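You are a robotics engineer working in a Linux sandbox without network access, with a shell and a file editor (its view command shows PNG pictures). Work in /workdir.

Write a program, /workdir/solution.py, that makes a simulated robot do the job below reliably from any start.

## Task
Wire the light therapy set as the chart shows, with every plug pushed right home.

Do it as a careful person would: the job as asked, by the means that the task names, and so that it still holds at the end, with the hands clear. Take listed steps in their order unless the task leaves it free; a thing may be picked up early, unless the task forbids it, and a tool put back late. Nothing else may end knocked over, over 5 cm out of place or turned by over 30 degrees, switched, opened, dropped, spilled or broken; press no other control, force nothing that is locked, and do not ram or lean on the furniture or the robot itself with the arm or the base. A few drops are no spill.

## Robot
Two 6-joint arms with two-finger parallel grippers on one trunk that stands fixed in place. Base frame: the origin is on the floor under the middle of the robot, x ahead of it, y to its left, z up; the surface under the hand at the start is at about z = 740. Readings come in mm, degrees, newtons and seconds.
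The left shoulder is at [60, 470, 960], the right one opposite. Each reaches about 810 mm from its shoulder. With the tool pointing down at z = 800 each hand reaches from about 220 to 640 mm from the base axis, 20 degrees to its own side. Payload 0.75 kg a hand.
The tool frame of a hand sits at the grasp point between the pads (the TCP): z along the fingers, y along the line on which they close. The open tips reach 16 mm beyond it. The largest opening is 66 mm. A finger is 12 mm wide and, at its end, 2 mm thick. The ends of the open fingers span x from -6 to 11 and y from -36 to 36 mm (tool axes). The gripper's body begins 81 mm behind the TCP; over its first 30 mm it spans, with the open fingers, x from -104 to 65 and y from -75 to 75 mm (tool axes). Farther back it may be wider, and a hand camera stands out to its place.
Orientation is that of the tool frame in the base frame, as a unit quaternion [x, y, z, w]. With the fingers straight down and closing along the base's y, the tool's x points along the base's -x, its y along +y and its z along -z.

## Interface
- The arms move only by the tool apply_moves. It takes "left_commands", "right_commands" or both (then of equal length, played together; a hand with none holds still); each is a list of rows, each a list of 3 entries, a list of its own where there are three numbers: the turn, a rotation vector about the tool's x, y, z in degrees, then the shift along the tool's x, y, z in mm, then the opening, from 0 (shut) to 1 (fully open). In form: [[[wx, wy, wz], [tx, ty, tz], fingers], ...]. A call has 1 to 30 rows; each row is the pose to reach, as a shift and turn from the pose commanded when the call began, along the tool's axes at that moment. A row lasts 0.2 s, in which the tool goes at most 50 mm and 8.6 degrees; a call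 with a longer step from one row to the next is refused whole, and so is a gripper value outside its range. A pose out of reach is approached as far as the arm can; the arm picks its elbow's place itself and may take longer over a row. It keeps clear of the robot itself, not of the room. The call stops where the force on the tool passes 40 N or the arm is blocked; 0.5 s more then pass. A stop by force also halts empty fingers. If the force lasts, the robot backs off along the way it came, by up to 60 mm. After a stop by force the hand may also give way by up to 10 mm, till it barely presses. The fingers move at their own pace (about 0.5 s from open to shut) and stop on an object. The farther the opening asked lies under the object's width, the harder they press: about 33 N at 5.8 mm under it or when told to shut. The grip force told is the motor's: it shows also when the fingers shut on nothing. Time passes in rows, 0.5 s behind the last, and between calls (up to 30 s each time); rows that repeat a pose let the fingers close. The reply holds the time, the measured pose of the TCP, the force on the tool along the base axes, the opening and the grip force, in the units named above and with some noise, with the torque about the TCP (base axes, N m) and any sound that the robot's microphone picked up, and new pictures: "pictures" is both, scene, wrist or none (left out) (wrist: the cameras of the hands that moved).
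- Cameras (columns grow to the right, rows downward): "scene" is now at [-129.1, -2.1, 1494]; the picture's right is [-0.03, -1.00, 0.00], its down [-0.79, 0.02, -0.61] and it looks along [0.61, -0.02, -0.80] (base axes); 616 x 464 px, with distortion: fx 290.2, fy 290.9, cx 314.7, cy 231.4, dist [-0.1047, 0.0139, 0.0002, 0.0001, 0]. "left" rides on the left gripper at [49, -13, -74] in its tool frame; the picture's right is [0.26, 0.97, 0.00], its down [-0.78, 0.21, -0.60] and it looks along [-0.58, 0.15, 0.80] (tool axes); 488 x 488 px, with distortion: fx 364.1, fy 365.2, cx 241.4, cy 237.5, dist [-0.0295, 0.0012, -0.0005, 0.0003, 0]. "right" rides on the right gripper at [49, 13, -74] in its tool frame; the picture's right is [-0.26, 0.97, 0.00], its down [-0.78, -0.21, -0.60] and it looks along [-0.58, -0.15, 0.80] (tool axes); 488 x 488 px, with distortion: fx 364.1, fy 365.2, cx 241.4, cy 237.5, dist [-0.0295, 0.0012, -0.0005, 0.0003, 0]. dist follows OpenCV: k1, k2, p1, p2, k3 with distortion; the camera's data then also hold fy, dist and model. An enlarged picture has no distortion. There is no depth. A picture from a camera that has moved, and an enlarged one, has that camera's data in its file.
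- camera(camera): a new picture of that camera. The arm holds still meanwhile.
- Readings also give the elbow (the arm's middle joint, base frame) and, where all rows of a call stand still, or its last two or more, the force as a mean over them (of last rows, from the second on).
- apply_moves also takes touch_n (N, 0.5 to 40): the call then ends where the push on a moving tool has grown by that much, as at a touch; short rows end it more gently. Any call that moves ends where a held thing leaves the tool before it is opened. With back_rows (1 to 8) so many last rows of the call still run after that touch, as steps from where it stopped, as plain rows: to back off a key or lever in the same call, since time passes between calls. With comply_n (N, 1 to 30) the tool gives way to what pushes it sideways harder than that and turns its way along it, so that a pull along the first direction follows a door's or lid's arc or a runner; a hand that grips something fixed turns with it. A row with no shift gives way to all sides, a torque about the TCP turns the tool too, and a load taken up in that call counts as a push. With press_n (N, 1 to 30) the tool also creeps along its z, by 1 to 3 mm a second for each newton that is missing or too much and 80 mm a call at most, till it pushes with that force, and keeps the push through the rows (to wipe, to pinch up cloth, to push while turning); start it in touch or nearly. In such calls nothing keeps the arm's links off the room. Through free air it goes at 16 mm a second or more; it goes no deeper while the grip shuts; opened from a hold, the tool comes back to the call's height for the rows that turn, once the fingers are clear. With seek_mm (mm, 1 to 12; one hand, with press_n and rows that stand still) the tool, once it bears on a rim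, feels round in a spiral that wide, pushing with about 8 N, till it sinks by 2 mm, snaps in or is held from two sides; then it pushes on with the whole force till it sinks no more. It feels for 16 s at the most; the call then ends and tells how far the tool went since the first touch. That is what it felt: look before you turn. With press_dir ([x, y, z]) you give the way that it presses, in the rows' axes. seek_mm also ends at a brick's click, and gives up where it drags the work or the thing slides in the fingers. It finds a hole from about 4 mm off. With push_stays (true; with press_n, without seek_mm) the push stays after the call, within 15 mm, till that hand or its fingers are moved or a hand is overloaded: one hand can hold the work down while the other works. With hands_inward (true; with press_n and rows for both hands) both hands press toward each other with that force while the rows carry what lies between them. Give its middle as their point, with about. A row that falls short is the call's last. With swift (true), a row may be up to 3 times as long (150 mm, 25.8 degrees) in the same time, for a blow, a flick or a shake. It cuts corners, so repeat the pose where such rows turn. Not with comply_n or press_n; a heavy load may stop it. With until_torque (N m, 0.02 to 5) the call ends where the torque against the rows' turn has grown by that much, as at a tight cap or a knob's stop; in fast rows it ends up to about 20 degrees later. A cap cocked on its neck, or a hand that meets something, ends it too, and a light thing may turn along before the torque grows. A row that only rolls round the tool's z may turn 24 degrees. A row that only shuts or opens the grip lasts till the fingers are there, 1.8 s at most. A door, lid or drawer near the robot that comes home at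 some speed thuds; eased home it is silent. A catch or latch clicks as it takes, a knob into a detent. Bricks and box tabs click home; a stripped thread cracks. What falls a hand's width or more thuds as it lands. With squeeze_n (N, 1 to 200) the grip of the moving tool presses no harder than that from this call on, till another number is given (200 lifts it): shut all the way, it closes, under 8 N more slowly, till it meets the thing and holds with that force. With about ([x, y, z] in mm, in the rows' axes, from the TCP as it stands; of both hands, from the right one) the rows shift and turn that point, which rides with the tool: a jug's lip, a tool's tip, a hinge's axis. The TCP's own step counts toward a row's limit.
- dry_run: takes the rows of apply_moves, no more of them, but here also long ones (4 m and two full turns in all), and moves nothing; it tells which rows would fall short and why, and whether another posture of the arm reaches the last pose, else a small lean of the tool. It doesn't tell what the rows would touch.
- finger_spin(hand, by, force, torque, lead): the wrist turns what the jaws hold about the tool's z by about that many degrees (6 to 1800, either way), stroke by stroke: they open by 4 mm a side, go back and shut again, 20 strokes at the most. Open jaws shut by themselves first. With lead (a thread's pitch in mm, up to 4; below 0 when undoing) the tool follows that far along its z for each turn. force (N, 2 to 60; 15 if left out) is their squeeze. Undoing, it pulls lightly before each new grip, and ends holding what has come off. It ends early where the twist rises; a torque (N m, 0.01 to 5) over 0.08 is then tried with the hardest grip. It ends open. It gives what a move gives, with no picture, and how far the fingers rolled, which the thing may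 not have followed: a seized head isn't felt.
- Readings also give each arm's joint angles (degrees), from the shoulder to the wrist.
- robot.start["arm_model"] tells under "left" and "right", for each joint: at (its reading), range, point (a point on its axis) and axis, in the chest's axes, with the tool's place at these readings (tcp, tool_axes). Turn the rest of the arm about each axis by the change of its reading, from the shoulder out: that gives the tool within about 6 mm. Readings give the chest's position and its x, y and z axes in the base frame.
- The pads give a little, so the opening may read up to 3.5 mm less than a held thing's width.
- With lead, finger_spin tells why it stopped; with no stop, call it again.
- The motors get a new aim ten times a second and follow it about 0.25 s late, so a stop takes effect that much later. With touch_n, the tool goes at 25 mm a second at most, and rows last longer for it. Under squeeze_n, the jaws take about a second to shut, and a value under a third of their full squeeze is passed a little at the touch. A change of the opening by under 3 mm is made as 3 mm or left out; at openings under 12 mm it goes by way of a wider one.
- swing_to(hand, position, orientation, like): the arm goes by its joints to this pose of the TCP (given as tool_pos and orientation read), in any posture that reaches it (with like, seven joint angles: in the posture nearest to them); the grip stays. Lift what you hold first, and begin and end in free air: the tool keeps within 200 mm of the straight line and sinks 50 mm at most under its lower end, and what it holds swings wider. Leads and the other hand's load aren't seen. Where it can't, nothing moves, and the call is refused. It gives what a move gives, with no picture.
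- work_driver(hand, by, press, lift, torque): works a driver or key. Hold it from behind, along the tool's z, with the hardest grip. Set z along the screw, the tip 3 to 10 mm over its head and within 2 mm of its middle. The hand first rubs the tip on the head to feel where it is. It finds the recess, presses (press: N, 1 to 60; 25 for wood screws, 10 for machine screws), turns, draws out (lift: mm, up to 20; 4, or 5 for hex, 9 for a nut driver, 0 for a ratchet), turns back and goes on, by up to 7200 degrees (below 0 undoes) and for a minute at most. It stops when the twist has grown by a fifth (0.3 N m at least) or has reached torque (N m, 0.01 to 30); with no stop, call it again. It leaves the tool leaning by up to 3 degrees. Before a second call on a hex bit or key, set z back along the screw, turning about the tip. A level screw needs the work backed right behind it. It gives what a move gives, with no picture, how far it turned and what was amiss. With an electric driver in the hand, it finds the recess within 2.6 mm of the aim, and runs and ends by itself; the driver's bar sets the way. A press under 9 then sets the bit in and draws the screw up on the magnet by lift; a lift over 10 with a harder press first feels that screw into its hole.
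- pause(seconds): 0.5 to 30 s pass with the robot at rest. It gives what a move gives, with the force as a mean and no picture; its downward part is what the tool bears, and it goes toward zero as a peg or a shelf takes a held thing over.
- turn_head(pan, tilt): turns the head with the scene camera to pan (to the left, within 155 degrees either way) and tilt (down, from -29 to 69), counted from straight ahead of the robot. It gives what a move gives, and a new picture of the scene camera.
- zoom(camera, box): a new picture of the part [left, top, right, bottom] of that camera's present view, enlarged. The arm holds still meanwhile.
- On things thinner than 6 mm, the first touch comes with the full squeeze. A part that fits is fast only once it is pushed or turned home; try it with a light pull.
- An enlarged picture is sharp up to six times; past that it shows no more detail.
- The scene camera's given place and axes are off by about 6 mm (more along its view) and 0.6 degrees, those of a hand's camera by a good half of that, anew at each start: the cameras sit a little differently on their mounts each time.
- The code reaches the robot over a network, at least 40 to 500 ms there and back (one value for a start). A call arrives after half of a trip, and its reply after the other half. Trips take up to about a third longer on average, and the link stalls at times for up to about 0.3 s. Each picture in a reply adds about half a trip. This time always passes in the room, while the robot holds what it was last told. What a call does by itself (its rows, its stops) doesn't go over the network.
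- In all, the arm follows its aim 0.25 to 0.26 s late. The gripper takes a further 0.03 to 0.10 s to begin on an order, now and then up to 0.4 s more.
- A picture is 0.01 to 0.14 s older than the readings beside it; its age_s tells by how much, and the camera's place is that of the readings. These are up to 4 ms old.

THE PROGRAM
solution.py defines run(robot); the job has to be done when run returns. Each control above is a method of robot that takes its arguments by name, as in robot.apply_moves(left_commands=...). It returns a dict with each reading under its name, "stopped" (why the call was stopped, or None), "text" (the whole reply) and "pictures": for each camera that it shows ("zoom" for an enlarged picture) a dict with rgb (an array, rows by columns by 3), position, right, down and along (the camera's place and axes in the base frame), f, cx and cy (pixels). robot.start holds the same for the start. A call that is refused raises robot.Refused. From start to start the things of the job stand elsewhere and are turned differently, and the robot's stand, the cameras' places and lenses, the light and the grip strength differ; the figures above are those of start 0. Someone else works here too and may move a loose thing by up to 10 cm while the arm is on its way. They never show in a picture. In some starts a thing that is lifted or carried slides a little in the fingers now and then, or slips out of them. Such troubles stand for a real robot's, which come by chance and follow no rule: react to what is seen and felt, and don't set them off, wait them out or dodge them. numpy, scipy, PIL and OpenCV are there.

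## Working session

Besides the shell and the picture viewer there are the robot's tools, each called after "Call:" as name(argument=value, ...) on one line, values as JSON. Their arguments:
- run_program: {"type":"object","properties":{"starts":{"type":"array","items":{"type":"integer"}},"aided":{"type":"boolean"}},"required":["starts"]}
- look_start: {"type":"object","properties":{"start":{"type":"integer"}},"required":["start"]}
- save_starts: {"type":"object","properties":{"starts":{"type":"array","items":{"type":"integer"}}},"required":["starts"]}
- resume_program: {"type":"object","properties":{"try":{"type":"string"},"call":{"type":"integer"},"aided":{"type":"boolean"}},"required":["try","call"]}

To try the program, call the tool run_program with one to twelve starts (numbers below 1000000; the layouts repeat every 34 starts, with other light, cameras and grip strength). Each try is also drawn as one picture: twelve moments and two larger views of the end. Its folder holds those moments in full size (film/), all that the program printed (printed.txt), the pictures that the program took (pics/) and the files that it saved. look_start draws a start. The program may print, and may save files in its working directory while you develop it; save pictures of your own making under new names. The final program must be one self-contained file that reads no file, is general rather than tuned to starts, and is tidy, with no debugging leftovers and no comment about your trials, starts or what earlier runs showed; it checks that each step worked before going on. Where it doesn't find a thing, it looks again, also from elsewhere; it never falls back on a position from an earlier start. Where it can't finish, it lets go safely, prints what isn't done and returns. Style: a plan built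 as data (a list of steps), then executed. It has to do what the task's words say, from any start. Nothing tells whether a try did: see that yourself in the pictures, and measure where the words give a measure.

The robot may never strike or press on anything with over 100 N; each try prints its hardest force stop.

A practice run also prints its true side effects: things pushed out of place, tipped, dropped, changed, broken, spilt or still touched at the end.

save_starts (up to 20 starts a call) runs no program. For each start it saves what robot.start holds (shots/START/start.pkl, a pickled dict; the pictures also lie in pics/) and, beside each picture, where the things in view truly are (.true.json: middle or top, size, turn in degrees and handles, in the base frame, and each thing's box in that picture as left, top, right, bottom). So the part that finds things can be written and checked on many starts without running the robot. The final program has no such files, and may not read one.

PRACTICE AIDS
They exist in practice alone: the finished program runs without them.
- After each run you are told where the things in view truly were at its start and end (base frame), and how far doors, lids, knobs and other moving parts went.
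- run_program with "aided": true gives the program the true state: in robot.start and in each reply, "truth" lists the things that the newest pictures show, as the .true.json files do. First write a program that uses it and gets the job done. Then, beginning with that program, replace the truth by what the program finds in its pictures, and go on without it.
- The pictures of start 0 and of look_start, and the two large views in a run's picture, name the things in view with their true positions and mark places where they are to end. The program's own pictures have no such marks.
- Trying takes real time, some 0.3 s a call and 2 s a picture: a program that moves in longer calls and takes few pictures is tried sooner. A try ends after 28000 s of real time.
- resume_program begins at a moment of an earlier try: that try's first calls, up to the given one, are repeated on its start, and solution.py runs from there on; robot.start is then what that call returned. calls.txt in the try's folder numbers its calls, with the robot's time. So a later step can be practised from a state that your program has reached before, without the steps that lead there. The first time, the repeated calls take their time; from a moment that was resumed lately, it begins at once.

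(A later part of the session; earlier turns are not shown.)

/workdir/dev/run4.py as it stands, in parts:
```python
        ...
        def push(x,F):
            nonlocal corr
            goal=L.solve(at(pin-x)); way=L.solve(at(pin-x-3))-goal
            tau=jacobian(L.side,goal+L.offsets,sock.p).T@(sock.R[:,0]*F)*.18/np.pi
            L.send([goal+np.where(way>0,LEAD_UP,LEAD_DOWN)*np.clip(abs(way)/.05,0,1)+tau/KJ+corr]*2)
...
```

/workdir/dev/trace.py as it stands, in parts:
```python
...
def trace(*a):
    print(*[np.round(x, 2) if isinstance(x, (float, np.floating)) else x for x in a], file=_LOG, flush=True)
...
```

View /workdir/dev/m.png

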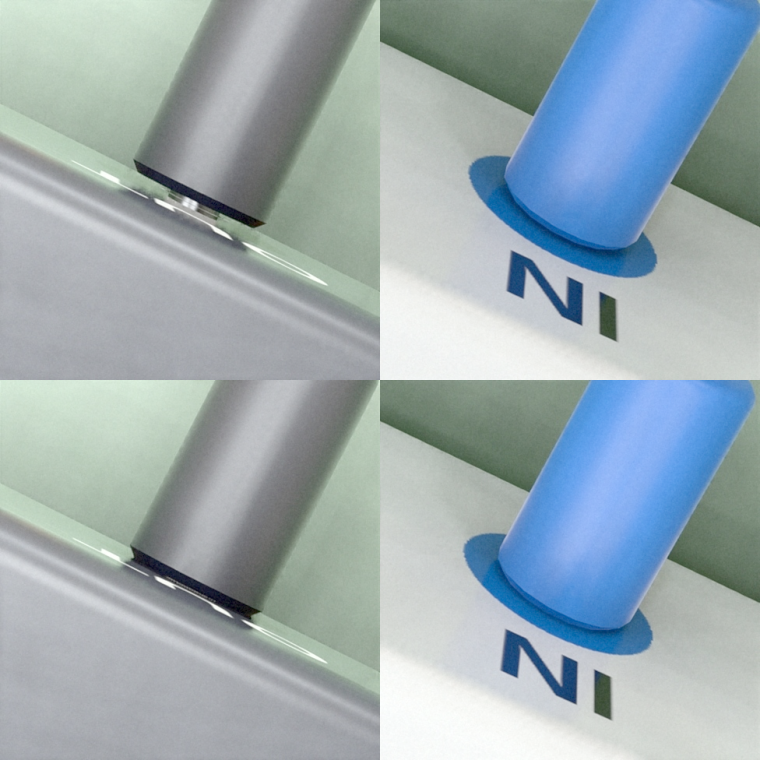

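Call:
resume_program(try="019_start19", call=126, aided=true)

```text
start 19: the program ran to its end; ended at 687 s after 260 calls; force stops 0; side effects: none; picture: runs/022_start19/film.png
truly, at the start (base frame, mm): red lead middle [322.0, 167.0, 752.0]; red plug middle [299.0, 23.0, 756.0], turned -56.0 degrees; red plug middle [341.0, 23.0, 756.0], turned -6.0 degrees; yellow lead middle [318.0, -221.0, 752.0]; yellow plug middle [298.0, -85.0, 756.0], turned -175.0 degrees; yellow plug middle [340.0, -85.0, 756.0], turned -167.0 degrees; black lead middle [406.0, 166.0, 752.0]; black plug middle [383.0, 32.0, 756.0], turned -31.0 degrees; black plug middle [425.0, 32.0, 756.0], turned -93.0 degrees; blue lead middle [401.0, -222.0, 752.0]; blue plug middle [382.0, -78.0, 756.0], turned -6.0 degrees; blue plug middle [424.0, -78.0, 756.0], turned -173.0 degrees; lead board middle [361.0, -28.0, 744.0], turned -91.0 degrees; blue light panel middle [594.0, 153.0, 813.0], turned -82.0 degrees; light controller middle [590.0, -49.0, 782.0], turned -84.0 degrees; power pack middle [570.0, 281.0, 771.0], turned -95.0 degrees
truly, at the end (base frame, mm): red lead middle [338.0, 160.0, 752.0]; red plug middle [314.0, 17.0, 757.0], turned -23.0 degrees; red plug middle [357.0, 16.0, 757.0], turned -177.0 degrees; yellow lead middle [392.0, -139.0, 754.0]; yellow plug middle [521.0, -82.0, 769.0], turned -105.0 degrees; yellow plug middle [385.0, -17.0, 757.0], turned 13.0 degrees; black lead middle [392.0, 157.0, 758.0]; black plug middle [509.0, 21.0, 770.0], turned -82.0 degrees; black plug middle [506.0, 286.0, 770.0], turned 85.0 degrees; blue lead middle [399.0, 59.0, 763.0]; blue plug middle [547.0, 147.0, 770.0], turned 99.0 degrees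; blue plug middle [524.0, -30.0, 770.0], turned -85.0 degrees; light controller middle [591.0, -49.0, 782.0], turned -84.0 degrees; lead board middle [375.0, -36.0, 744.0], turned -93.0 degrees; red light panel middle [580.0, -255.0, 813.0], turned -122.0 degrees; blue light panel middle [593.0, 154.0, 813.0], turned -82.0 degrees
Not done: find the devices; calibrate the arms; black plug home in the power pack; black plug home in the controller; blue plug home in the blue panel; blue plug home in the controller; yellow plug home in the controller; yellow plug home in the timer; red plug home in the red panel; red plug home in the controller; hands clear
```

```bash
cd /workdir
grep -E "^(STEP|EDGE|#|  #|SETBACK|RESULT|  gap|shut)" runs/022_start19/trace.txt | awk '/^STEP/{c=($2=="connect")} !c || /RESULT|snap/' | cut -c1-150; python3 - <<'E'
import re,cv2,numpy as np
fs=[f"/workdir/runs/022_start19/v{int(re.search(r' (\d+) \[',l)[1]):04d}_zoom.jpg" for l in open('/workdir/runs/022_start19/trace.txt') if l.startswith('EDGE')]
ims=[cv2.resize((255*(cv2.imread(f)/255.)**.6).astype(np.uint8),(380,380),interpolation=cv2.INTER_AREA) for f in fs]
cv2.imwrite('/workdir/dev/m.png',np.vstack([np.hstack(ims[0::2]),np.hstack(ims[1::2])]))
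E
```

```text
STEP again ('power pack', 'black') 0 203.2
EDGE power pack black 5 [ -6.95 -11.44 168.75] 10.9
  gap 0.43 1.0 [-0.84 -0.25 -0.1  -0.   -0.4   0.64]
shut 13.7 [1.67 0.   0.5 ]
#13 F=4 16 -16 tip [10.17 -0.03 -0.24] tilt [-0.17 -0.02] F [-14.   4.   3.] [('black plug', [506, 286, 770]), ('power pack', [570, 281, 771])]
#14 F=5 16 -16 tip [10.29  0.08 -0.19] tilt [0.1  0.01] F [-16.   4.   3.] [('black plug', [506, 286, 770]), ('power pack', [570, 281, 771])]
#15 F=6 16 -16 tip [10.4   0.08 -0.35] tilt [ 0.05 -0.23] F [-20.   6.   6.] [('black plug', [506, 286, 770]), ('power pack', [570, 281, 771])]
#16 F=7 16 -16 tip [10.49  0.06 -0.39] tilt [ 0.1  -0.34] F [-20.   6.   5.] [('black plug', [506, 286, 770]), ('power pack', [570, 281, 771])]
#17 F=7 16 -16 tip [10.57  0.14 -0.32] tilt [0.07 0.  ] F [-20.   6.   5.] [('black plug', [506, 286, 770]), ('power pack', [570, 281, 771])]
#18 F=7 16 -16 tip [10.6   0.14 -0.47] tilt [ 0.13 -0.33] F [-21.   6.   5.] [('black plug', [506, 286, 770]), ('power pack', [570, 281, 771])]
EDGE power pack black 26 [ -5.96 -12.01 169.37] 10.87
STEP again ('controller', 'black') 26 249.9
  gap 0.46 1.0 [-0.2   0.07  0.08 -0.    0.37 -0.26]
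shut 13.7 [-0.57 -0.    0.21]
#36 F=4 16 -16 tip [10.03  0.43 -0.1 ] tilt [-0.18  0.22] F [-14.  13.   4.] [('black plug', [509, 21, 770]), ('light cont', [590, -49, 782])]
#37 F=5 16 -16 tip [ 9.99  0.31 -0.27] tilt [-0.56  0.12] F [-12.  10.   2.] [('black plug', [509, 21, 770]), ('light cont', [590, -49, 782])]
#38 F=6 16 -16 tip [10.07  0.44 -0.36] tilt [-0.13 -0.05] F [-15.  12.   3.] [('black plug', [509, 21, 770]), ('light cont', [590, -49, 782])]
#39 F=7 16 -16 tip [10.14  0.4  -0.42] tilt [-0.23 -0.14] F [-18.  14.   3.] [('black plug', [509, 21, 770]), ('light cont', [590, -49, 782])]
#40 F=7 16 -16 tip [10.08  0.54 -0.36] tilt [ 0.15 -0.07] F [-16.  12.   3.] [('black plug', [509, 21, 770]), ('light cont', [590, -49, 782])]
#41 F=7 16 -16 tip [10.1   0.44 -0.29] tilt [0.02 0.05] F [-16.  11.   3.] [('black plug', [509, 21, 770]), ('light cont', [590, -49, 782])]
  #105 apply_moves None ['heard: snap']
RESULT blue panel blue True -0.02 [('blue plug', [546, 148, 770]), ('blue light', [593, 154, 813])]
STEP again ('blue panel', 'blue') 110 409.3
EDGE blue panel blue 115 [-60.17 -27.45 156.27] 10.73
  gap 0.77 1.0 [ 0.02 -0.03 -0.22 -0.    0.07  0.14]
shut 13.7 [-0.31  0.    0.5 ]
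#123 F=4 16 -16 tip [30.79 -0.31  0.12] tilt [0.02 0.26] F [-12.   9.   4.] [('blue plug', [547, 147, 770]), ('blue light', [593, 154, 813])]
#124 F=5 16 -16 tip [30.83 -0.34 -0.19] tilt [-0.16 -0.07] F [-15.  10.   4.] [('blue plug', [547, 148, 770]), ('blue light', [593, 154, 813])]
#125 F=6 16 -16 tip [30.87 -0.36 -0.11] tilt [-0.12  0.13] F [-17.  11.   3.] [('blue plug', [547, 148, 770]), ('blue light', [593, 154, 813])]
#126 F=7 16 -16 tip [30.88 -0.31 -0.12] tilt [-0.15  0.12] F [-17.   9.   2.] [('blue plug', [547, 148, 770]), ('blue light', [593, 154, 813])]
#127 F=7 16 -16 tip [30.88 -0.3  -0.41] tilt [ 0.25 -0.08] F [-18.  11.   5.] [('blue plug', [547, 147, 770]), ('blue light', [593, 154, 813])]
#128 F=7 16 -16 tip [30.83 -0.24 -0.39] tilt [-0.05 -0.07] F [-16.  10.   4.] [('blue plug', [547, 148, 770]), ('blue light', [593, 154, 813])]
EDGE blue panel blue 136 [-61.66 -27.47 155.99] 10.71
  #176 apply_moves None ['heard: snap']
RESULT controller blue True 0.7 [('blue plug', [523, -30, 770]), ('light cont', [590, -49, 782])]
STEP again ('controller', 'blue') 181 545.2
  gap 0.76 1.0 [-0.74 -0.11 -0.18  0.    0.07  0.2 ]
shut 13.7 [-0.09 -0.   -0.16]
#191 F=4 16 -16 tip [30.37  0.42  0.17] tilt [0.28 0.16] F [ 4.  9. -4.] [('blue plug', [524, -30, 770]), ('light cont', [590, -49, 782])]
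#192 F=5 16 -16 tip [30.36  0.53  0.15] tilt [0.45 0.16] F [ 5. 11. -5.] [('blue plug', [524, -30, 770]), ('light cont', [590, -49, 782])]
#193 F=6 16 -16 tip [30.45  0.59  0.04] tilt [0.43 0.04] F [ 1.  8. -3.] [('blue plug', [524, -30, 770]), ('light cont', [590, -49, 782])]
#194 F=7 16 -16 tip [30.5   0.62  0.21] tilt [0.27 0.25] F [ 1. 10. -3.] [('blue plug', [524, -30, 770]), ('light cont', [590, -49, 782])]
#195 F=7 16 -16 tip [30.56  0.54  0.09] tilt [ 0.17 -0.01] F [-1.  9. -3.] [('blue plug', [524, -30, 770]), ('light cont', [590, -49, 782])]
#196 F=7 16 -16 tip [30.49  0.76  0.24] tilt [0.52 0.26] F [ 1.  9. -4.] [('blue plug', [524, -30, 770]), ('light cont', [590, -49, 782])]
  #233 apply_moves None ['heard: snap']
RESULT controller yellow True 1.02 [('yellow plu', [520, -82, 769]), ('light cont', [590, -49, 782])]
STEP again ('controller', 'yellow') 238 647.4
  gap 0.79 1.0 [-1.21  0.11 -0.11  0.    0.18 -0.49]
shut 13.4 [-0.71 -0.   -0.42]
#248 F=4 16 -16 tip [13.68  0.35  0.25] tilt [0.22 0.38] F [ 6.  8. -3.] [('yellow plu', [521, -82, 769]), ('light cont', [590, -49, 782])]
#249 F=5 16 -16 tip [14.27  0.51  0.18] tilt [0.44 0.27] F [ 4.  8. -3.] [('yellow plu', [521, -82, 769]), ('light cont', [590, -49, 782])]
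#250 F=6 16 -16 tip [14.29  0.58  0.27] tilt [0.22 0.26] F [ 3.  9. -2.] [('yellow plu', [521, -82, 769]), ('light cont', [590, -49, 782])]
#251 F=7 16 -16 tip [14.43  0.57  0.21] tilt [0.3  0.02] F [ 2.  9. -3.] [('yellow plu', [521, -82, 769]), ('light cont', [590, -49, 782])]
#252 F=7 16 -16 tip [14.39  0.63  0.34] tilt [0.53 0.38] F [ 3.  9. -4.] [('yellow plu', [521, -82, 769]), ('light cont', [590, -49, 782])]
#253 F=7 16 -16 tip [14.52  0.6   0.44] tilt [0.45 0.52] F [ 2.  8. -2.] [('yellow plu', [521, -82, 769]), ('light cont', [591, -49, 782])]
```

View /workdir/dev/m.png

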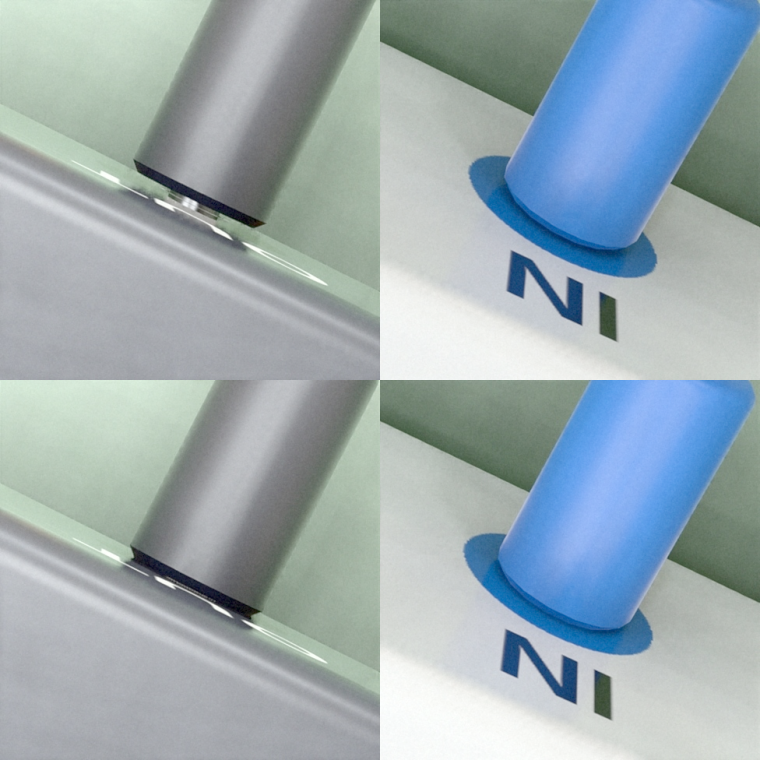

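```bash
cd /workdir && wc -l src/*.py dev/trace.py && cat src/i_job.py
```

```text
  109 src/a_geom.py
  188 src/b_arm.py
   74 src/c_view.py
  114 src/d_fit.py
  188 src/e_things.py
   65 src/f_bench.py
  127 src/g_plan.py
   59 src/h_cal.py
  453 src/i_job.py
   47 src/j_run.py
   29 dev/trace.py
 1453 total


# ---------------------------------------------------------------- plugging in

LIGHT_PUSH, FIRM_PUSH, CORD_SQUEEZE = 3.0, 12.0, 2.5
MOST_SLIDE = 30.0  # how far pushes may slide a device in all
HOME_GAP = 3.0  # a plug that seems to stand out by more than this isn't home
IN_HAND_VIEW = (4, 4, 2, 0.5, 0.5, 1.5)  # how far a device may lie from where a hand's camera expects it
SIDE_VIEWS = (0, -20, 20)  # the directions from which a socket is looked at, one after another


class Plugging:
    """A held plug at its socket. The devices are light and slide before a straight push gets a plug
    home; rolling the plug to and fro takes up the pin's friction, so that a light push will do."""

    def __init__(self, planner, way, device, colour, held):
        self.planner, self.arm, self.roll, self.device, self.colour, self.held = planner, way.arm, way.roll, device, colour, held
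        self.pin, self.snaps = PIN_LENGTH[colour], way.arm.link.snaps

    def socket(self):
        return self.device.socket(self.colour)

    def tool(self, depth, twist=0.0):
        """The tool's pose with the pin's tip so deep in the socket."""
        return rolled(self.socket(), self.roll + twist).ahead(depth - self.pin) * self.held.inverse()

    def tip(self):
        return (self.socket().inverse() * self.arm.pose() * self.held)([self.pin, 0, 0])

    def snapped(self):
        return self.arm.link.snaps > self.snaps

    def show(self, tag):  # dev
        P = self.socket().inverse() * self.arm.pose() * self.held  # dev
        trace(f"#{_N[0]}", tag, "tip", self.tip(), "tilt", np.degrees(P.R[1:, 0]), "F", (self.device.pose.R.T @ self.arm.value("wrist_force")).round(0), tr(self.arm.link, self.device.name, self.socket().p, self.colour))  # dev

    def hide_hand(self, view):
        self.arm.hide_fingers(view)
        pin = lathe([(x, HOLE_RADIUS[self.colour] - 0.4) for x in (0, self.pin)], 12)
        for points in [pin] + [points for points, _ in plug_model(self.colour)]:
            view.hide((view.tool * self.held)(points))
        return view

    def sight(self, reach):
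        """From one picture, measure how the plug sits in the fingers and where its socket is."""
        arm, colour, socket, (body, sleeve) = self.arm, self.colour, self.socket(), plug_model(self.colour)
        if arm.value("width") < 9:
            raise Setback(f"the {colour} plug has slipped out of the fingers")
        view = arm.look(np.vstack([(arm.pose() * self.held)(sleeve[0]), socket(ring(0, DISC_RADIUS + reach / 5))]))
        arm.hide_fingers(view, both=False)
        sigma = (3, 1, 2, 8, 4, 0.5)
        starts = [match_plug(view, colour, view.tool * self.held.ahead(shift), sigma, 30).pose for shift in (0, -7, 7)]
        fit = max((Match(view, [(body[0], EITHER), sleeve], start, sigma, (4, 3, 2, 2), solid=True) for start in starts),
                  key=Match.support)
        held = upright(view.tool.inverse() * fit.pose, np.cross(view.tool.R.T @ fit.pose.R[:, 0], [0, 1, 0]))
        trace("sight plug", round(fit.share(0), 2), round(fit.share(1), 2), (self.held.inverse() * held).vector())
        if fit.share(0) < 0.3:
            save(view, [fit])  # dev
            raise Setback(f"the {colour} plug has shifted in the fingers")
        self.held, marks = held, socket_model(colour)
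        start = slide(self.hide_hand(view), marks, socket, reach)
        match = Match(view, marks, start, (2, 3, 3, 0.01, 0.01, 0.01), (8, 5, 3, 2, 2), prior=socket)
        trace("sight socket", [round(float(match.share(k)), 2) for k in range(3)], (socket.inverse() * match.pose).p)
        save(view, [fit, match])  # dev
        if match.share() < 0.3:
            raise Setback(f"the {self.device.name}'s socket is not where it was")
        self.device.pose = self.device.pose.moved(match.pose.p - socket.p)
        if self.planner.effort(arm, [self.tool(self.pin)], 15) == math.inf:
            raise Setback(f"the {colour} plug can't be pushed home as it is now held")

    def twist(self, push):
        """Roll the plug to one side, to the other and back under a steady push; gives how far it went."""
        depth, socket = self.tip()[0], self.socket()
        limits = [side * next((twist for twist in np.arange(TWIST, 6, -2) if self.planner.effort(
            self.arm, [self.tool(min(depth, self.pin), side * twist)], 15) < math.inf), 6) for side in (1, -1)]
        twists = np.interp(np.arange(1, 17), [0, 4, 12, 16], [0, *limits, 0])
        self.arm.follow([self.tool(depth + np.sign(push), twist) for twist in twists], push=(socket.R[:, 0] * push, socket.p))
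        self.show(f"F={push} {limits[0]:.0f} {limits[1]:.0f}")  # dev
        return self.tip()[0] - depth

    def start_pin(self):
        """From before the socket, line the pin up with it and get it started."""
        for aside in ((0, 0), (0, 0), (0, -1.3), (0, 1.3), (1.3, 0), (-1.3, 0)):
            self.arm.go(self.tool(-42).moved([0, 0, 7]), 10)
            self.sight(45)
            self.arm.go(self.tool(-26), 8)
            self.arm.go(self.tool(-19))
            self.sight(20)
            self.device.pose = self.device.pose.ahead(0, *aside)
            for depth in (-13, -8, -4):
                self.arm.go(self.tool(depth))
                self.show(f"at {depth}")  # dev
            self.arm.go(self.tool(2), learn=False)
            self.show("poke")  # dev
            for push in (LIGHT_PUSH - 1, LIGHT_PUSH, LIGHT_PUSH + 1):
                self.twist(push)
                if self.tip()[0] > 4:
                    self.device.entered.add(self.colour)
                    return
            self.twist(-LIGHT_PUSH - 1)
        raise Setback(f"the {self.colour} pin did not find the {self.device.name}'s socket")

    def watch(self):
        """How far behind its supposed place the device is seen to stand, past the fingers."""
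        view = self.hide_hand(self.arm.look())
        match = Match(view, self.device.model, self.device.pose, (5, 1.5, 1, 0.2, 0.2, 1), (20, 14, 8, 4, 3, 2))
        trace("watch", round(match.share(), 2), (self.socket().inverse() * match.pose.ahead(*self.device.place(self.colour))).vector())
        save(view, [match])  # dev
        return self.socket().inverse()(match.pose(self.device.place(self.colour)))[0] if match.share() > 0.2 else 0.0

    def push_home(self):
        """Twist on, with no more push than keeps the plug going and the device still, till it snaps in."""
        push, most, start, behind, depths = LIGHT_PUSH + 1, FIRM_PUSH, self.device.pose, self.watch(), []
        for count in range(60):
            if self.snapped():
                break
            if push > 5 and count % 2 == 0 and (slid := self.watch()) > 2.5:
                behind, self.device.slid, most = behind + slid, self.device.slid + slid, max(push - 1, LIGHT_PUSH + 2)
            _, aside, above = start.inverse()(self.device.pose([0, *self.tip()[1:] / 2]))
            self.device.pose = start.ahead(behind, aside, np.clip(above, -2, 2))
            depths.append(self.tip()[0])
            stalled = push >= most and len(depths) > 8 and depths[-1] < depths[-8] + 1
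            if stalled or depths[-1] > self.pin + 10 or self.device.slid > MOST_SLIDE:
                break
            went = self.twist(min(push, most))
            push = np.clip(push + (1.0 if went < 0.4 else 0.5 if went < 1.1 else 0 if went < 4 else -0.5), LIGHT_PUSH, most)


# ---------------------------------------------------------------- the job

class Job:
    def __init__(self, robot):
        self.link, self.bench = Link(robot), Bench()
        self.arms = [Arm(self.link, name) for name in SIDE]
        self.planner = Planner(self.arms, self.bench)
        self.scene, self.head_mount = None, Pose()  # the whole picture of the head's camera, and that camera's offset
        self.carried = None  # for a plug in a hand: how it is held, and where it lay
        self.handled, self.snags, self.ferries, self.setbacks = set(), [], 0, 0

    # -- getting about

    def travel(self, arm, goal, step=35.0):
        """Go to a pose along the lowest arch that clears the devices."""
        line = arm.line(goal, step)
        ends = min(self.planner.clearance(pose, arm.opening) for pose in (arm.pose(), goal))
        for height in (0, 30, 60, 100, 150):
            rises = np.minimum(2.5 * np.sin(np.linspace(0, np.pi, len(line) + 1)[1:]), 1) * height
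            poses = [pose.moved(UP * rise) for pose, rise in zip(line, rises)]
            if min(self.planner.clearance(pose, arm.opening) for pose in poses) >= min(20, ends - 1):
                break
        arm.follow(poses)

    def park(self, arm):
        rest = Pose(p=[250, 380 * arm.side, 1050]) * hand_frame(0)
        if norm(arm.pose().p - rest.p) > 40:
            if arm.pose().p[2] < TABLE + 90:
                arm.go(arm.pose().moved([0, 0, 50]), learn=False)
            arm.opening = FULL_OPENING
            self.travel(arm, rest, 42)
        if not arm.aim_known:
            arm.swing(rest)

    def withdraw(self):
        for arm in self.arms:
            self.park(arm)
        return True

    # -- looking

    def look_from(self, arm, tool):
        """A picture from one open hand, with the other out of its way."""
        self.park(next(other for other in self.arms if other is not arm))
        arm.opening = FULL_OPENING
        self.travel(arm, tool)
        return arm.hide_fingers(arm.look())

    def scan(self):
        """Pictures of the whole table from the hands, high above it."""
        views = [self.look_from(*self.planner.vantage([arm], [x, y * arm.side, TABLE], -20 * arm.side, (-15, -5, 5), 320))
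                 for arm in self.arms for x, y in ((350, 300), (530, 300), (510, 70), (350, 70))]
        self.withdraw()
        return views

    def survey(self):
        """With both arms out of the way, look the table over and bring the devices' places up to date."""
        self.withdraw()
        self.scene = self.scene or View(self.link.call("turn_head", pan=0, tilt=50)["pictures"]["scene"])
        boxes = [self.scene.box_round([(x, y + aside, z) for x, z in ((225, TABLE), (700, TABLE + 150)) for aside in (-170, 170)], 220)
                 for y in (370, 0, -370)]
        views = [View(self.link.call("zoom", camera="scene", box=box)["pictures"]["zoom"]) for box in boxes]
        for view in views:
            view.camera = view.camera * self.head_mount
        missing = self.bench.locate(views) and self.bench.locate(views + self.scan())
        if missing:
            raise Setback(f"the {' and the '.join(missing)} can't be found")
        self.bench.views = [self.bench.masked(view) for view in views]
        return True

    def calibrate(self):
        """Calibrate each arm on the controller and on the device at its end of the table, and
        the head's camera on all three; gives whether they stood still meanwhile."""
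        self.survey()
        devices = [self.bench.devices[name] for name in ("controller", "power pack", "timer")]
        calibration = Calibration(self.arms, self.scene.camera, devices)
        for arm, outer in zip(self.arms, (1, 2)):
            for index, stances in ((0, CONTROLLER_STANCES), (outer, OUTER_STANCES)):
                for yaw, pitch, roll, distance in stances:
                    place = calibration.places[index]
                    target = place([0, 0 if index else 30 * arm.side, 45])
                    tools = [facing(target, place.yaw + (yaw - more) * arm.side, pitch + more / 3, roll * arm.side, distance)
                             for more in (0, 15, 30, -15)]
                    tools = [tool for tool in tools if arm.strain(tool) < 4 and self.planner.clearance(tool, FULL_OPENING) > 25]
                    if tools:
                        self.travel(arm, tools[0])
                        calibration.add(arm, index)
            self.park(arm)
        self.survey()
        if min(map(len, calibration.sights.values())) < 4 or any(
                norm((place.inverse() * device.pose).vector()) > 4 for place, device in zip(calibration.rough, devices)):
            return False
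        self.head_mount = calibration.head_mount
        for device in self.bench.devices.values():
            device.pose = calibration.corrected(device.pose)
        return True

    def inspect(self, arms, device, colour, attempt=0):
        """Look at a socket from close by with an empty hand and note just where its device stands; gives the picture."""
        socket, aside = device.socket(colour), SIDE_VIEWS[(self.setbacks + attempt) % len(SIDE_VIEWS)]
        pitches = (-15, -5, 5, 15, 25) if colour in device.entered else (15, 25, 5, 35)
        view = self.look_from(*self.planner.vantage(arms, socket.p, socket.yaw + aside, pitches, 190))
        starts = device.pose, settle_on_table(view.camera, slide(view, device.model, device.pose, 25))
        match = max((Match(view, device.model, start, IN_HAND_VIEW, (12, 8, 5, 3, 2, 2), prior=device.pose) for start in starts),
                    key=Match.support)
        trace("inspect", device.name, round(match.share(), 2), (device.pose.inverse() * match.pose).vector(), match.pose.p)
        if match.share() < 0.38:
            save(view, [match])  # dev
            raise Setback(f"the {device.name} is not where it was")
        device.pose = match.pose
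        return view

    def stand_out(self, arms, device, colour):
        """How far the plug in a socket stands out; infinite if none is seen in it. A plug
        that doesn't seem to be home is looked at from other sides too."""
        gaps = [math.inf]
        for attempt in range(len(SIDE_VIEWS)):
            view, socket = self.inspect(arms, device, colour, attempt), device.socket(colour)
            fit = max((Match(view, plug_model(colour), socket.ahead(-gap), (3, 1, 1, 0.1, 3, 2), (6, 4, 3, 2, 2), solid=True)
                       for gap in np.arange(0, PIN_LENGTH[colour], 3.0)), key=lambda match: match.agree.sum())
            filled = share_of(colour, view, fit.pose([(x, y, 0) for x in range(-34, -10, 2) for y in (-2, 0, 2)]))
            trace("  gap", round(fit.share(), 2), round(filled, 2), (socket.inverse() * fit.pose).vector())
            save(view, [fit])  # dev
            if fit.share() > 0.25 and fit.share() + filled > 0.8:
                gaps.append(-socket.inverse()(fit.pose.p)[0])
            if gaps[-1] < HOME_GAP:
                break
        return min(gaps)

    def find_plugs(self, colour):
        """The loose plugs of a lead. Where the head's camera leaves a doubt, the hands look too."""
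        plugs = self.bench.loose_plugs(colour)
        if not plugs or plugs[0][0] < 1.0 or len(self.snags) > 1:
            self.bench.views += [self.bench.masked(view) for view in self.scan()]
            plugs = self.bench.loose_plugs(colour)
        return [pose for _, pose in plugs]

    # -- handling plugs and cords

    def pick(self, arm, colour, plug, pitch):
        """Take up a lying plug; gives its pose in the tool's frame. Till it is held, its place counts as a snag."""
        self.snags.append(plug.p)
        arm.opening = 50
        self.travel(arm, (plug * plug_grip(pitch)).ahead(0, 0, -65))
        view = self.bench.masked(arm.hide_fingers(arm.look()))
        guesses = [pose for _, pose in spot_plugs(view, colour, plug.p, (55, 55), 1.0)[:3]] + [plug]
        matches = [match_plug(view, colour, pose, (8, 8, 6, 8, 3, 12), 15) for pose in guesses]
        match = max(matches, key=lambda m: m.support() + m.share(0) - norm(m.pose.p - plug.p) / 100)
        trace("hover", [round(float(m.share(0)), 2) for m in matches], [round(m.support(), 2) for m in matches], match.pose.p, (plug.inverse() * upright(match.pose)).vector())
        if match.share(0) < 0.45:
            save(view, [match])  # dev
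            raise Setback(f"no {colour} plug is made out where one seemed to lie")
        plug = upright(match.pose)
        if self.planner.pick_effort(arm, plug * plug_grip(pitch)) == math.inf or self.bench.room([plug([-14, 0, 0])]) < 0:
            raise Setback(f"the {colour} plug lies out of this grip's reach")
        arm.opening = PICK_OPENING + 5
        arm.go((plug * plug_grip(pitch)).ahead(0, 0, -22), 15)
        view = arm.hide_fingers(arm.look(plug([[8, 0, 0], [-44, 0, 0]]), 170))
        match = match_plug(view, colour, plug, (4, 4, 3, 8, 2, 5), 40)
        trace("close", round(match.share(0), 2), match.pose.p, (plug.inverse() * upright(match.pose)).vector())
        save(view, [match])  # dev
        if match.share(0) < 0.4:
            raise Setback(f"the {colour} plug has moved")
        held = self.grasp(arm, colour, upright(match.pose), pitch)
        self.carried = held, arm.pose() * held
        self.handled.add(colour)
        self.snags.clear()
        arm.go(arm.pose().moved([0, 0, 40]), 10)
        return held

    def grasp(self, arm, colour, plug, pitch):
        """From just above a plug, come down round it and shut the fingers; gives its pose in the tool's frame."""
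        grip = plug_grip(pitch)
        self.descend(arm, plug * grip)
        arm.grip(0)
        held = Pose(grip.inverse().R, arm.pose().inverse()(plug.p) * [1, 0, 1])
        trace("shut", arm.value("width"), held.p - grip.inverse().p)
        if not 11 < arm.value("width") < 16:
            raise Setback(f"the fingers did not shut on the {colour} plug alone")
        return held

    @staticmethod
    def descend(arm, tool):
        """Come down the last way to a grip, without pressing on anything that lies under the fingers."""
        arm.opening = PICK_OPENING
        for back in (14, 9):
            arm.go(tool.ahead(0, 0, -back), 8)
        for _ in range(3):
            short = tool.inverse()(arm.pose().p)[2]
            if short < -12.5:
                raise Setback("something lies under the fingers")
            arm.go(tool, 4, learn=False)
            trace("down", short, arm.pose().p - tool.p, arm.value("wrist_force"))
            if abs(arm.pose().p[2] - tool.p[2]) < 1.2:
                break

    @staticmethod
    def release(arm):
        arm.follow([arm.pose()], learn=False)
        arm.grip(PICK_OPENING + 5)
        arm.go(arm.pose().ahead(0, 0, -45), 12, learn=False)

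    def lay_down(self, arm, held, place, above=0.5):
        tool, self.carried = place * held.inverse(), None
        self.travel(arm, tool.moved([0, 0, 40]), 20)
        arm.go(tool.moved([0, 0, above + 5.5]), 10)
        arm.go(tool.moved([0, 0, above]), learn=False)
        self.release(arm)

    def let_go(self):
        """Open the hands after a setback; a plug that is being carried is first put back."""
        self.setbacks += 1
        for arm in self.arms:
            if arm.opening == 0 and self.carried and arm.value("width") > 9:
                held, place = self.carried
                with contextlib.suppress(Setback):
                    arm.go((arm.pose() * held).ahead(-25) * held.inverse(), 10, learn=False)
                    self.lay_down(arm, held, place, 4)
            if arm.opening == 0:
                with contextlib.suppress(Setback):
                    self.release(arm)
        self.carried = None

    def haul(self, colour, plug, socket):
        """Draw a lead into the open by its cord, held so lightly that it slips before it pulls on anything."""
        self.snags.clear()
        if len(self.bench.views) <= 3:
            self.bench.views += [self.bench.masked(view) for view in self.scan()]
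        arm, cord, pitch, shift = self.planner.haul(colour, plug, socket)
        trace("haul", arm.name, cord.p, cord.yaw, pitch, shift)
        arm.opening = 50
        self.travel(arm, (cord * cord_grip(pitch)).ahead(0, 0, -65))
        view = self.bench.masked(arm.hide_fingers(arm.look()))
        seen = [(norm(pose.p - cord.p) + 40 * doubt + abs(wrap(pose.yaw + yaw - cord.yaw)) / 2, pose.turned(yaw))
                for pose, doubt in spot_cords(view, colour, cord.p, (35, 35), 1.0) for yaw in (0, 180)]
        miss, cord = min(seen, key=lambda pair: pair[0], default=(math.inf, cord))
        trace("cord", miss, cord.p, cord.yaw)
        tool = cord * cord_grip(pitch)
        if miss > 45 or self.planner.pick_effort(arm, tool) == math.inf:
            raise Setback(f"the {colour} cord can't be taken where it seemed to lie")
        self.descend(arm, tool)
        arm.grip(0, CORD_SQUEEZE)
        trace("cord width", arm.value("width"))
        arm.go(tool.moved(0.2 * shift + 18 * UP), 6, learn=False)
        arm.go(tool.moved(shift + 30 * UP), 10, learn=False)
        trace("cord width", arm.value("width"))
        self.release(arm)

    def fetch(self, colour, socket, ways, first):
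        """A loose plug and the way to take it to a socket. Where there is none, a plug is
        brought to a better place instead, and None is given."""
        plugs = self.find_plugs(colour)
        if colour not in self.handled and not self.snags:
            plugs = sorted(plugs, key=lambda plug: plug.p[0], reverse=first == "far")[:1]
        if any(colour in device.entered for device in self.bench.devices.values()):
            plugs = plugs[:1]
        free = [plug for plug in plugs if sum(norm(plug.p - snag) < 20 for snag in self.snags) < 2]
        if free:
            way, plug = min(((self.planner.best_way(plug, ways), plug) for plug in free), key=lambda pair: pair[0].effort)
            trace("way", way.effort, way.arm.name, way.pitch, way.roll, plug.p, plug.yaw, "least", ways[0].effort)
            if way.effort < ways[0].effort + 6 + 5 * self.ferries:
                return plug, way
            ferry = self.planner.ferry(colour, free, ways)
            if ferry:
                arm, plug, pitch, place = ferry
                trace("ferry", arm.name, plug.p, plug.yaw, pitch, place.p, place.yaw)
                self.lay_down(arm, self.pick(arm, colour, plug, pitch), place)
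                self.ferries += 1
                return None
            if way.effort < math.inf:
                return plug, way
        self.haul(colour, plugs[0] if plugs else None, socket)
        return None

    # -- the steps

    def connect(self, name, colour, first="near"):
        """One round of work on a socket; gives whether its plug is home."""
        device = self.bench.devices[name]
        self.survey()
        if colour in device.home and self.stand_out(self.arms, device, colour) < HOME_GAP:
            return True
        device.home.discard(colour)
        ways = self.planner.ways_in(device.socket(colour), colour)
        if not ways:
            raise Setback(f"no hand reaches the {name}'s {colour} socket")
        if colour in device.entered:
            way = ways[0]
            gap = self.stand_out([way.arm], device, colour)
            if gap == math.inf:
                device.entered.discard(colour)
                raise Setback(f"the {colour} plug has come out of the {name}")
            plug = rolled(device.socket(colour), way.roll).ahead(-gap)
            way.arm.opening = PICK_OPENING + 5
            self.travel(way.arm, (plug * plug_grip(way.pitch)).ahead(0, 0, -45))
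            work = Plugging(self.planner, way, device, colour, self.grasp(way.arm, colour, plug, way.pitch))
        else:
            found = self.fetch(colour, device.socket(colour), ways, first)
            if not found:
                return False
            plug, way = found
            self.inspect([way.arm], device, colour)
            work = Plugging(self.planner, way, device, colour, self.pick(way.arm, colour, plug, way.pitch))
            self.travel(way.arm, work.tool(-55).moved([0, 0, 35]), 20)
            work.start_pin()
            self.carried, self.ferries = None, 0
        work.push_home()
        if work.snapped():
            device.home.add(colour)
        self.release(way.arm)
        gap = self.stand_out([way.arm], device, colour)
        trace("RESULT", name, colour, work.snapped(), gap, tr(self.link, name, device.socket(colour).p, colour))
        if gap < (HOME_GAP if work.snapped() else 0.5):
            device.home.add(colour)
        else:
            device.home.discard(colour)
        return colour in device.home

    def confirm(self, name, colour):
        """See that a plug is still home, and work on it if it isn't; gives whether it is."""
        device = self.bench.devices[name]
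        with contextlib.suppress(Setback):
            if colour in device.home and self.stand_out(self.arms, device, colour) < HOME_GAP:
                return True
        return self.connect(name, colour)
```

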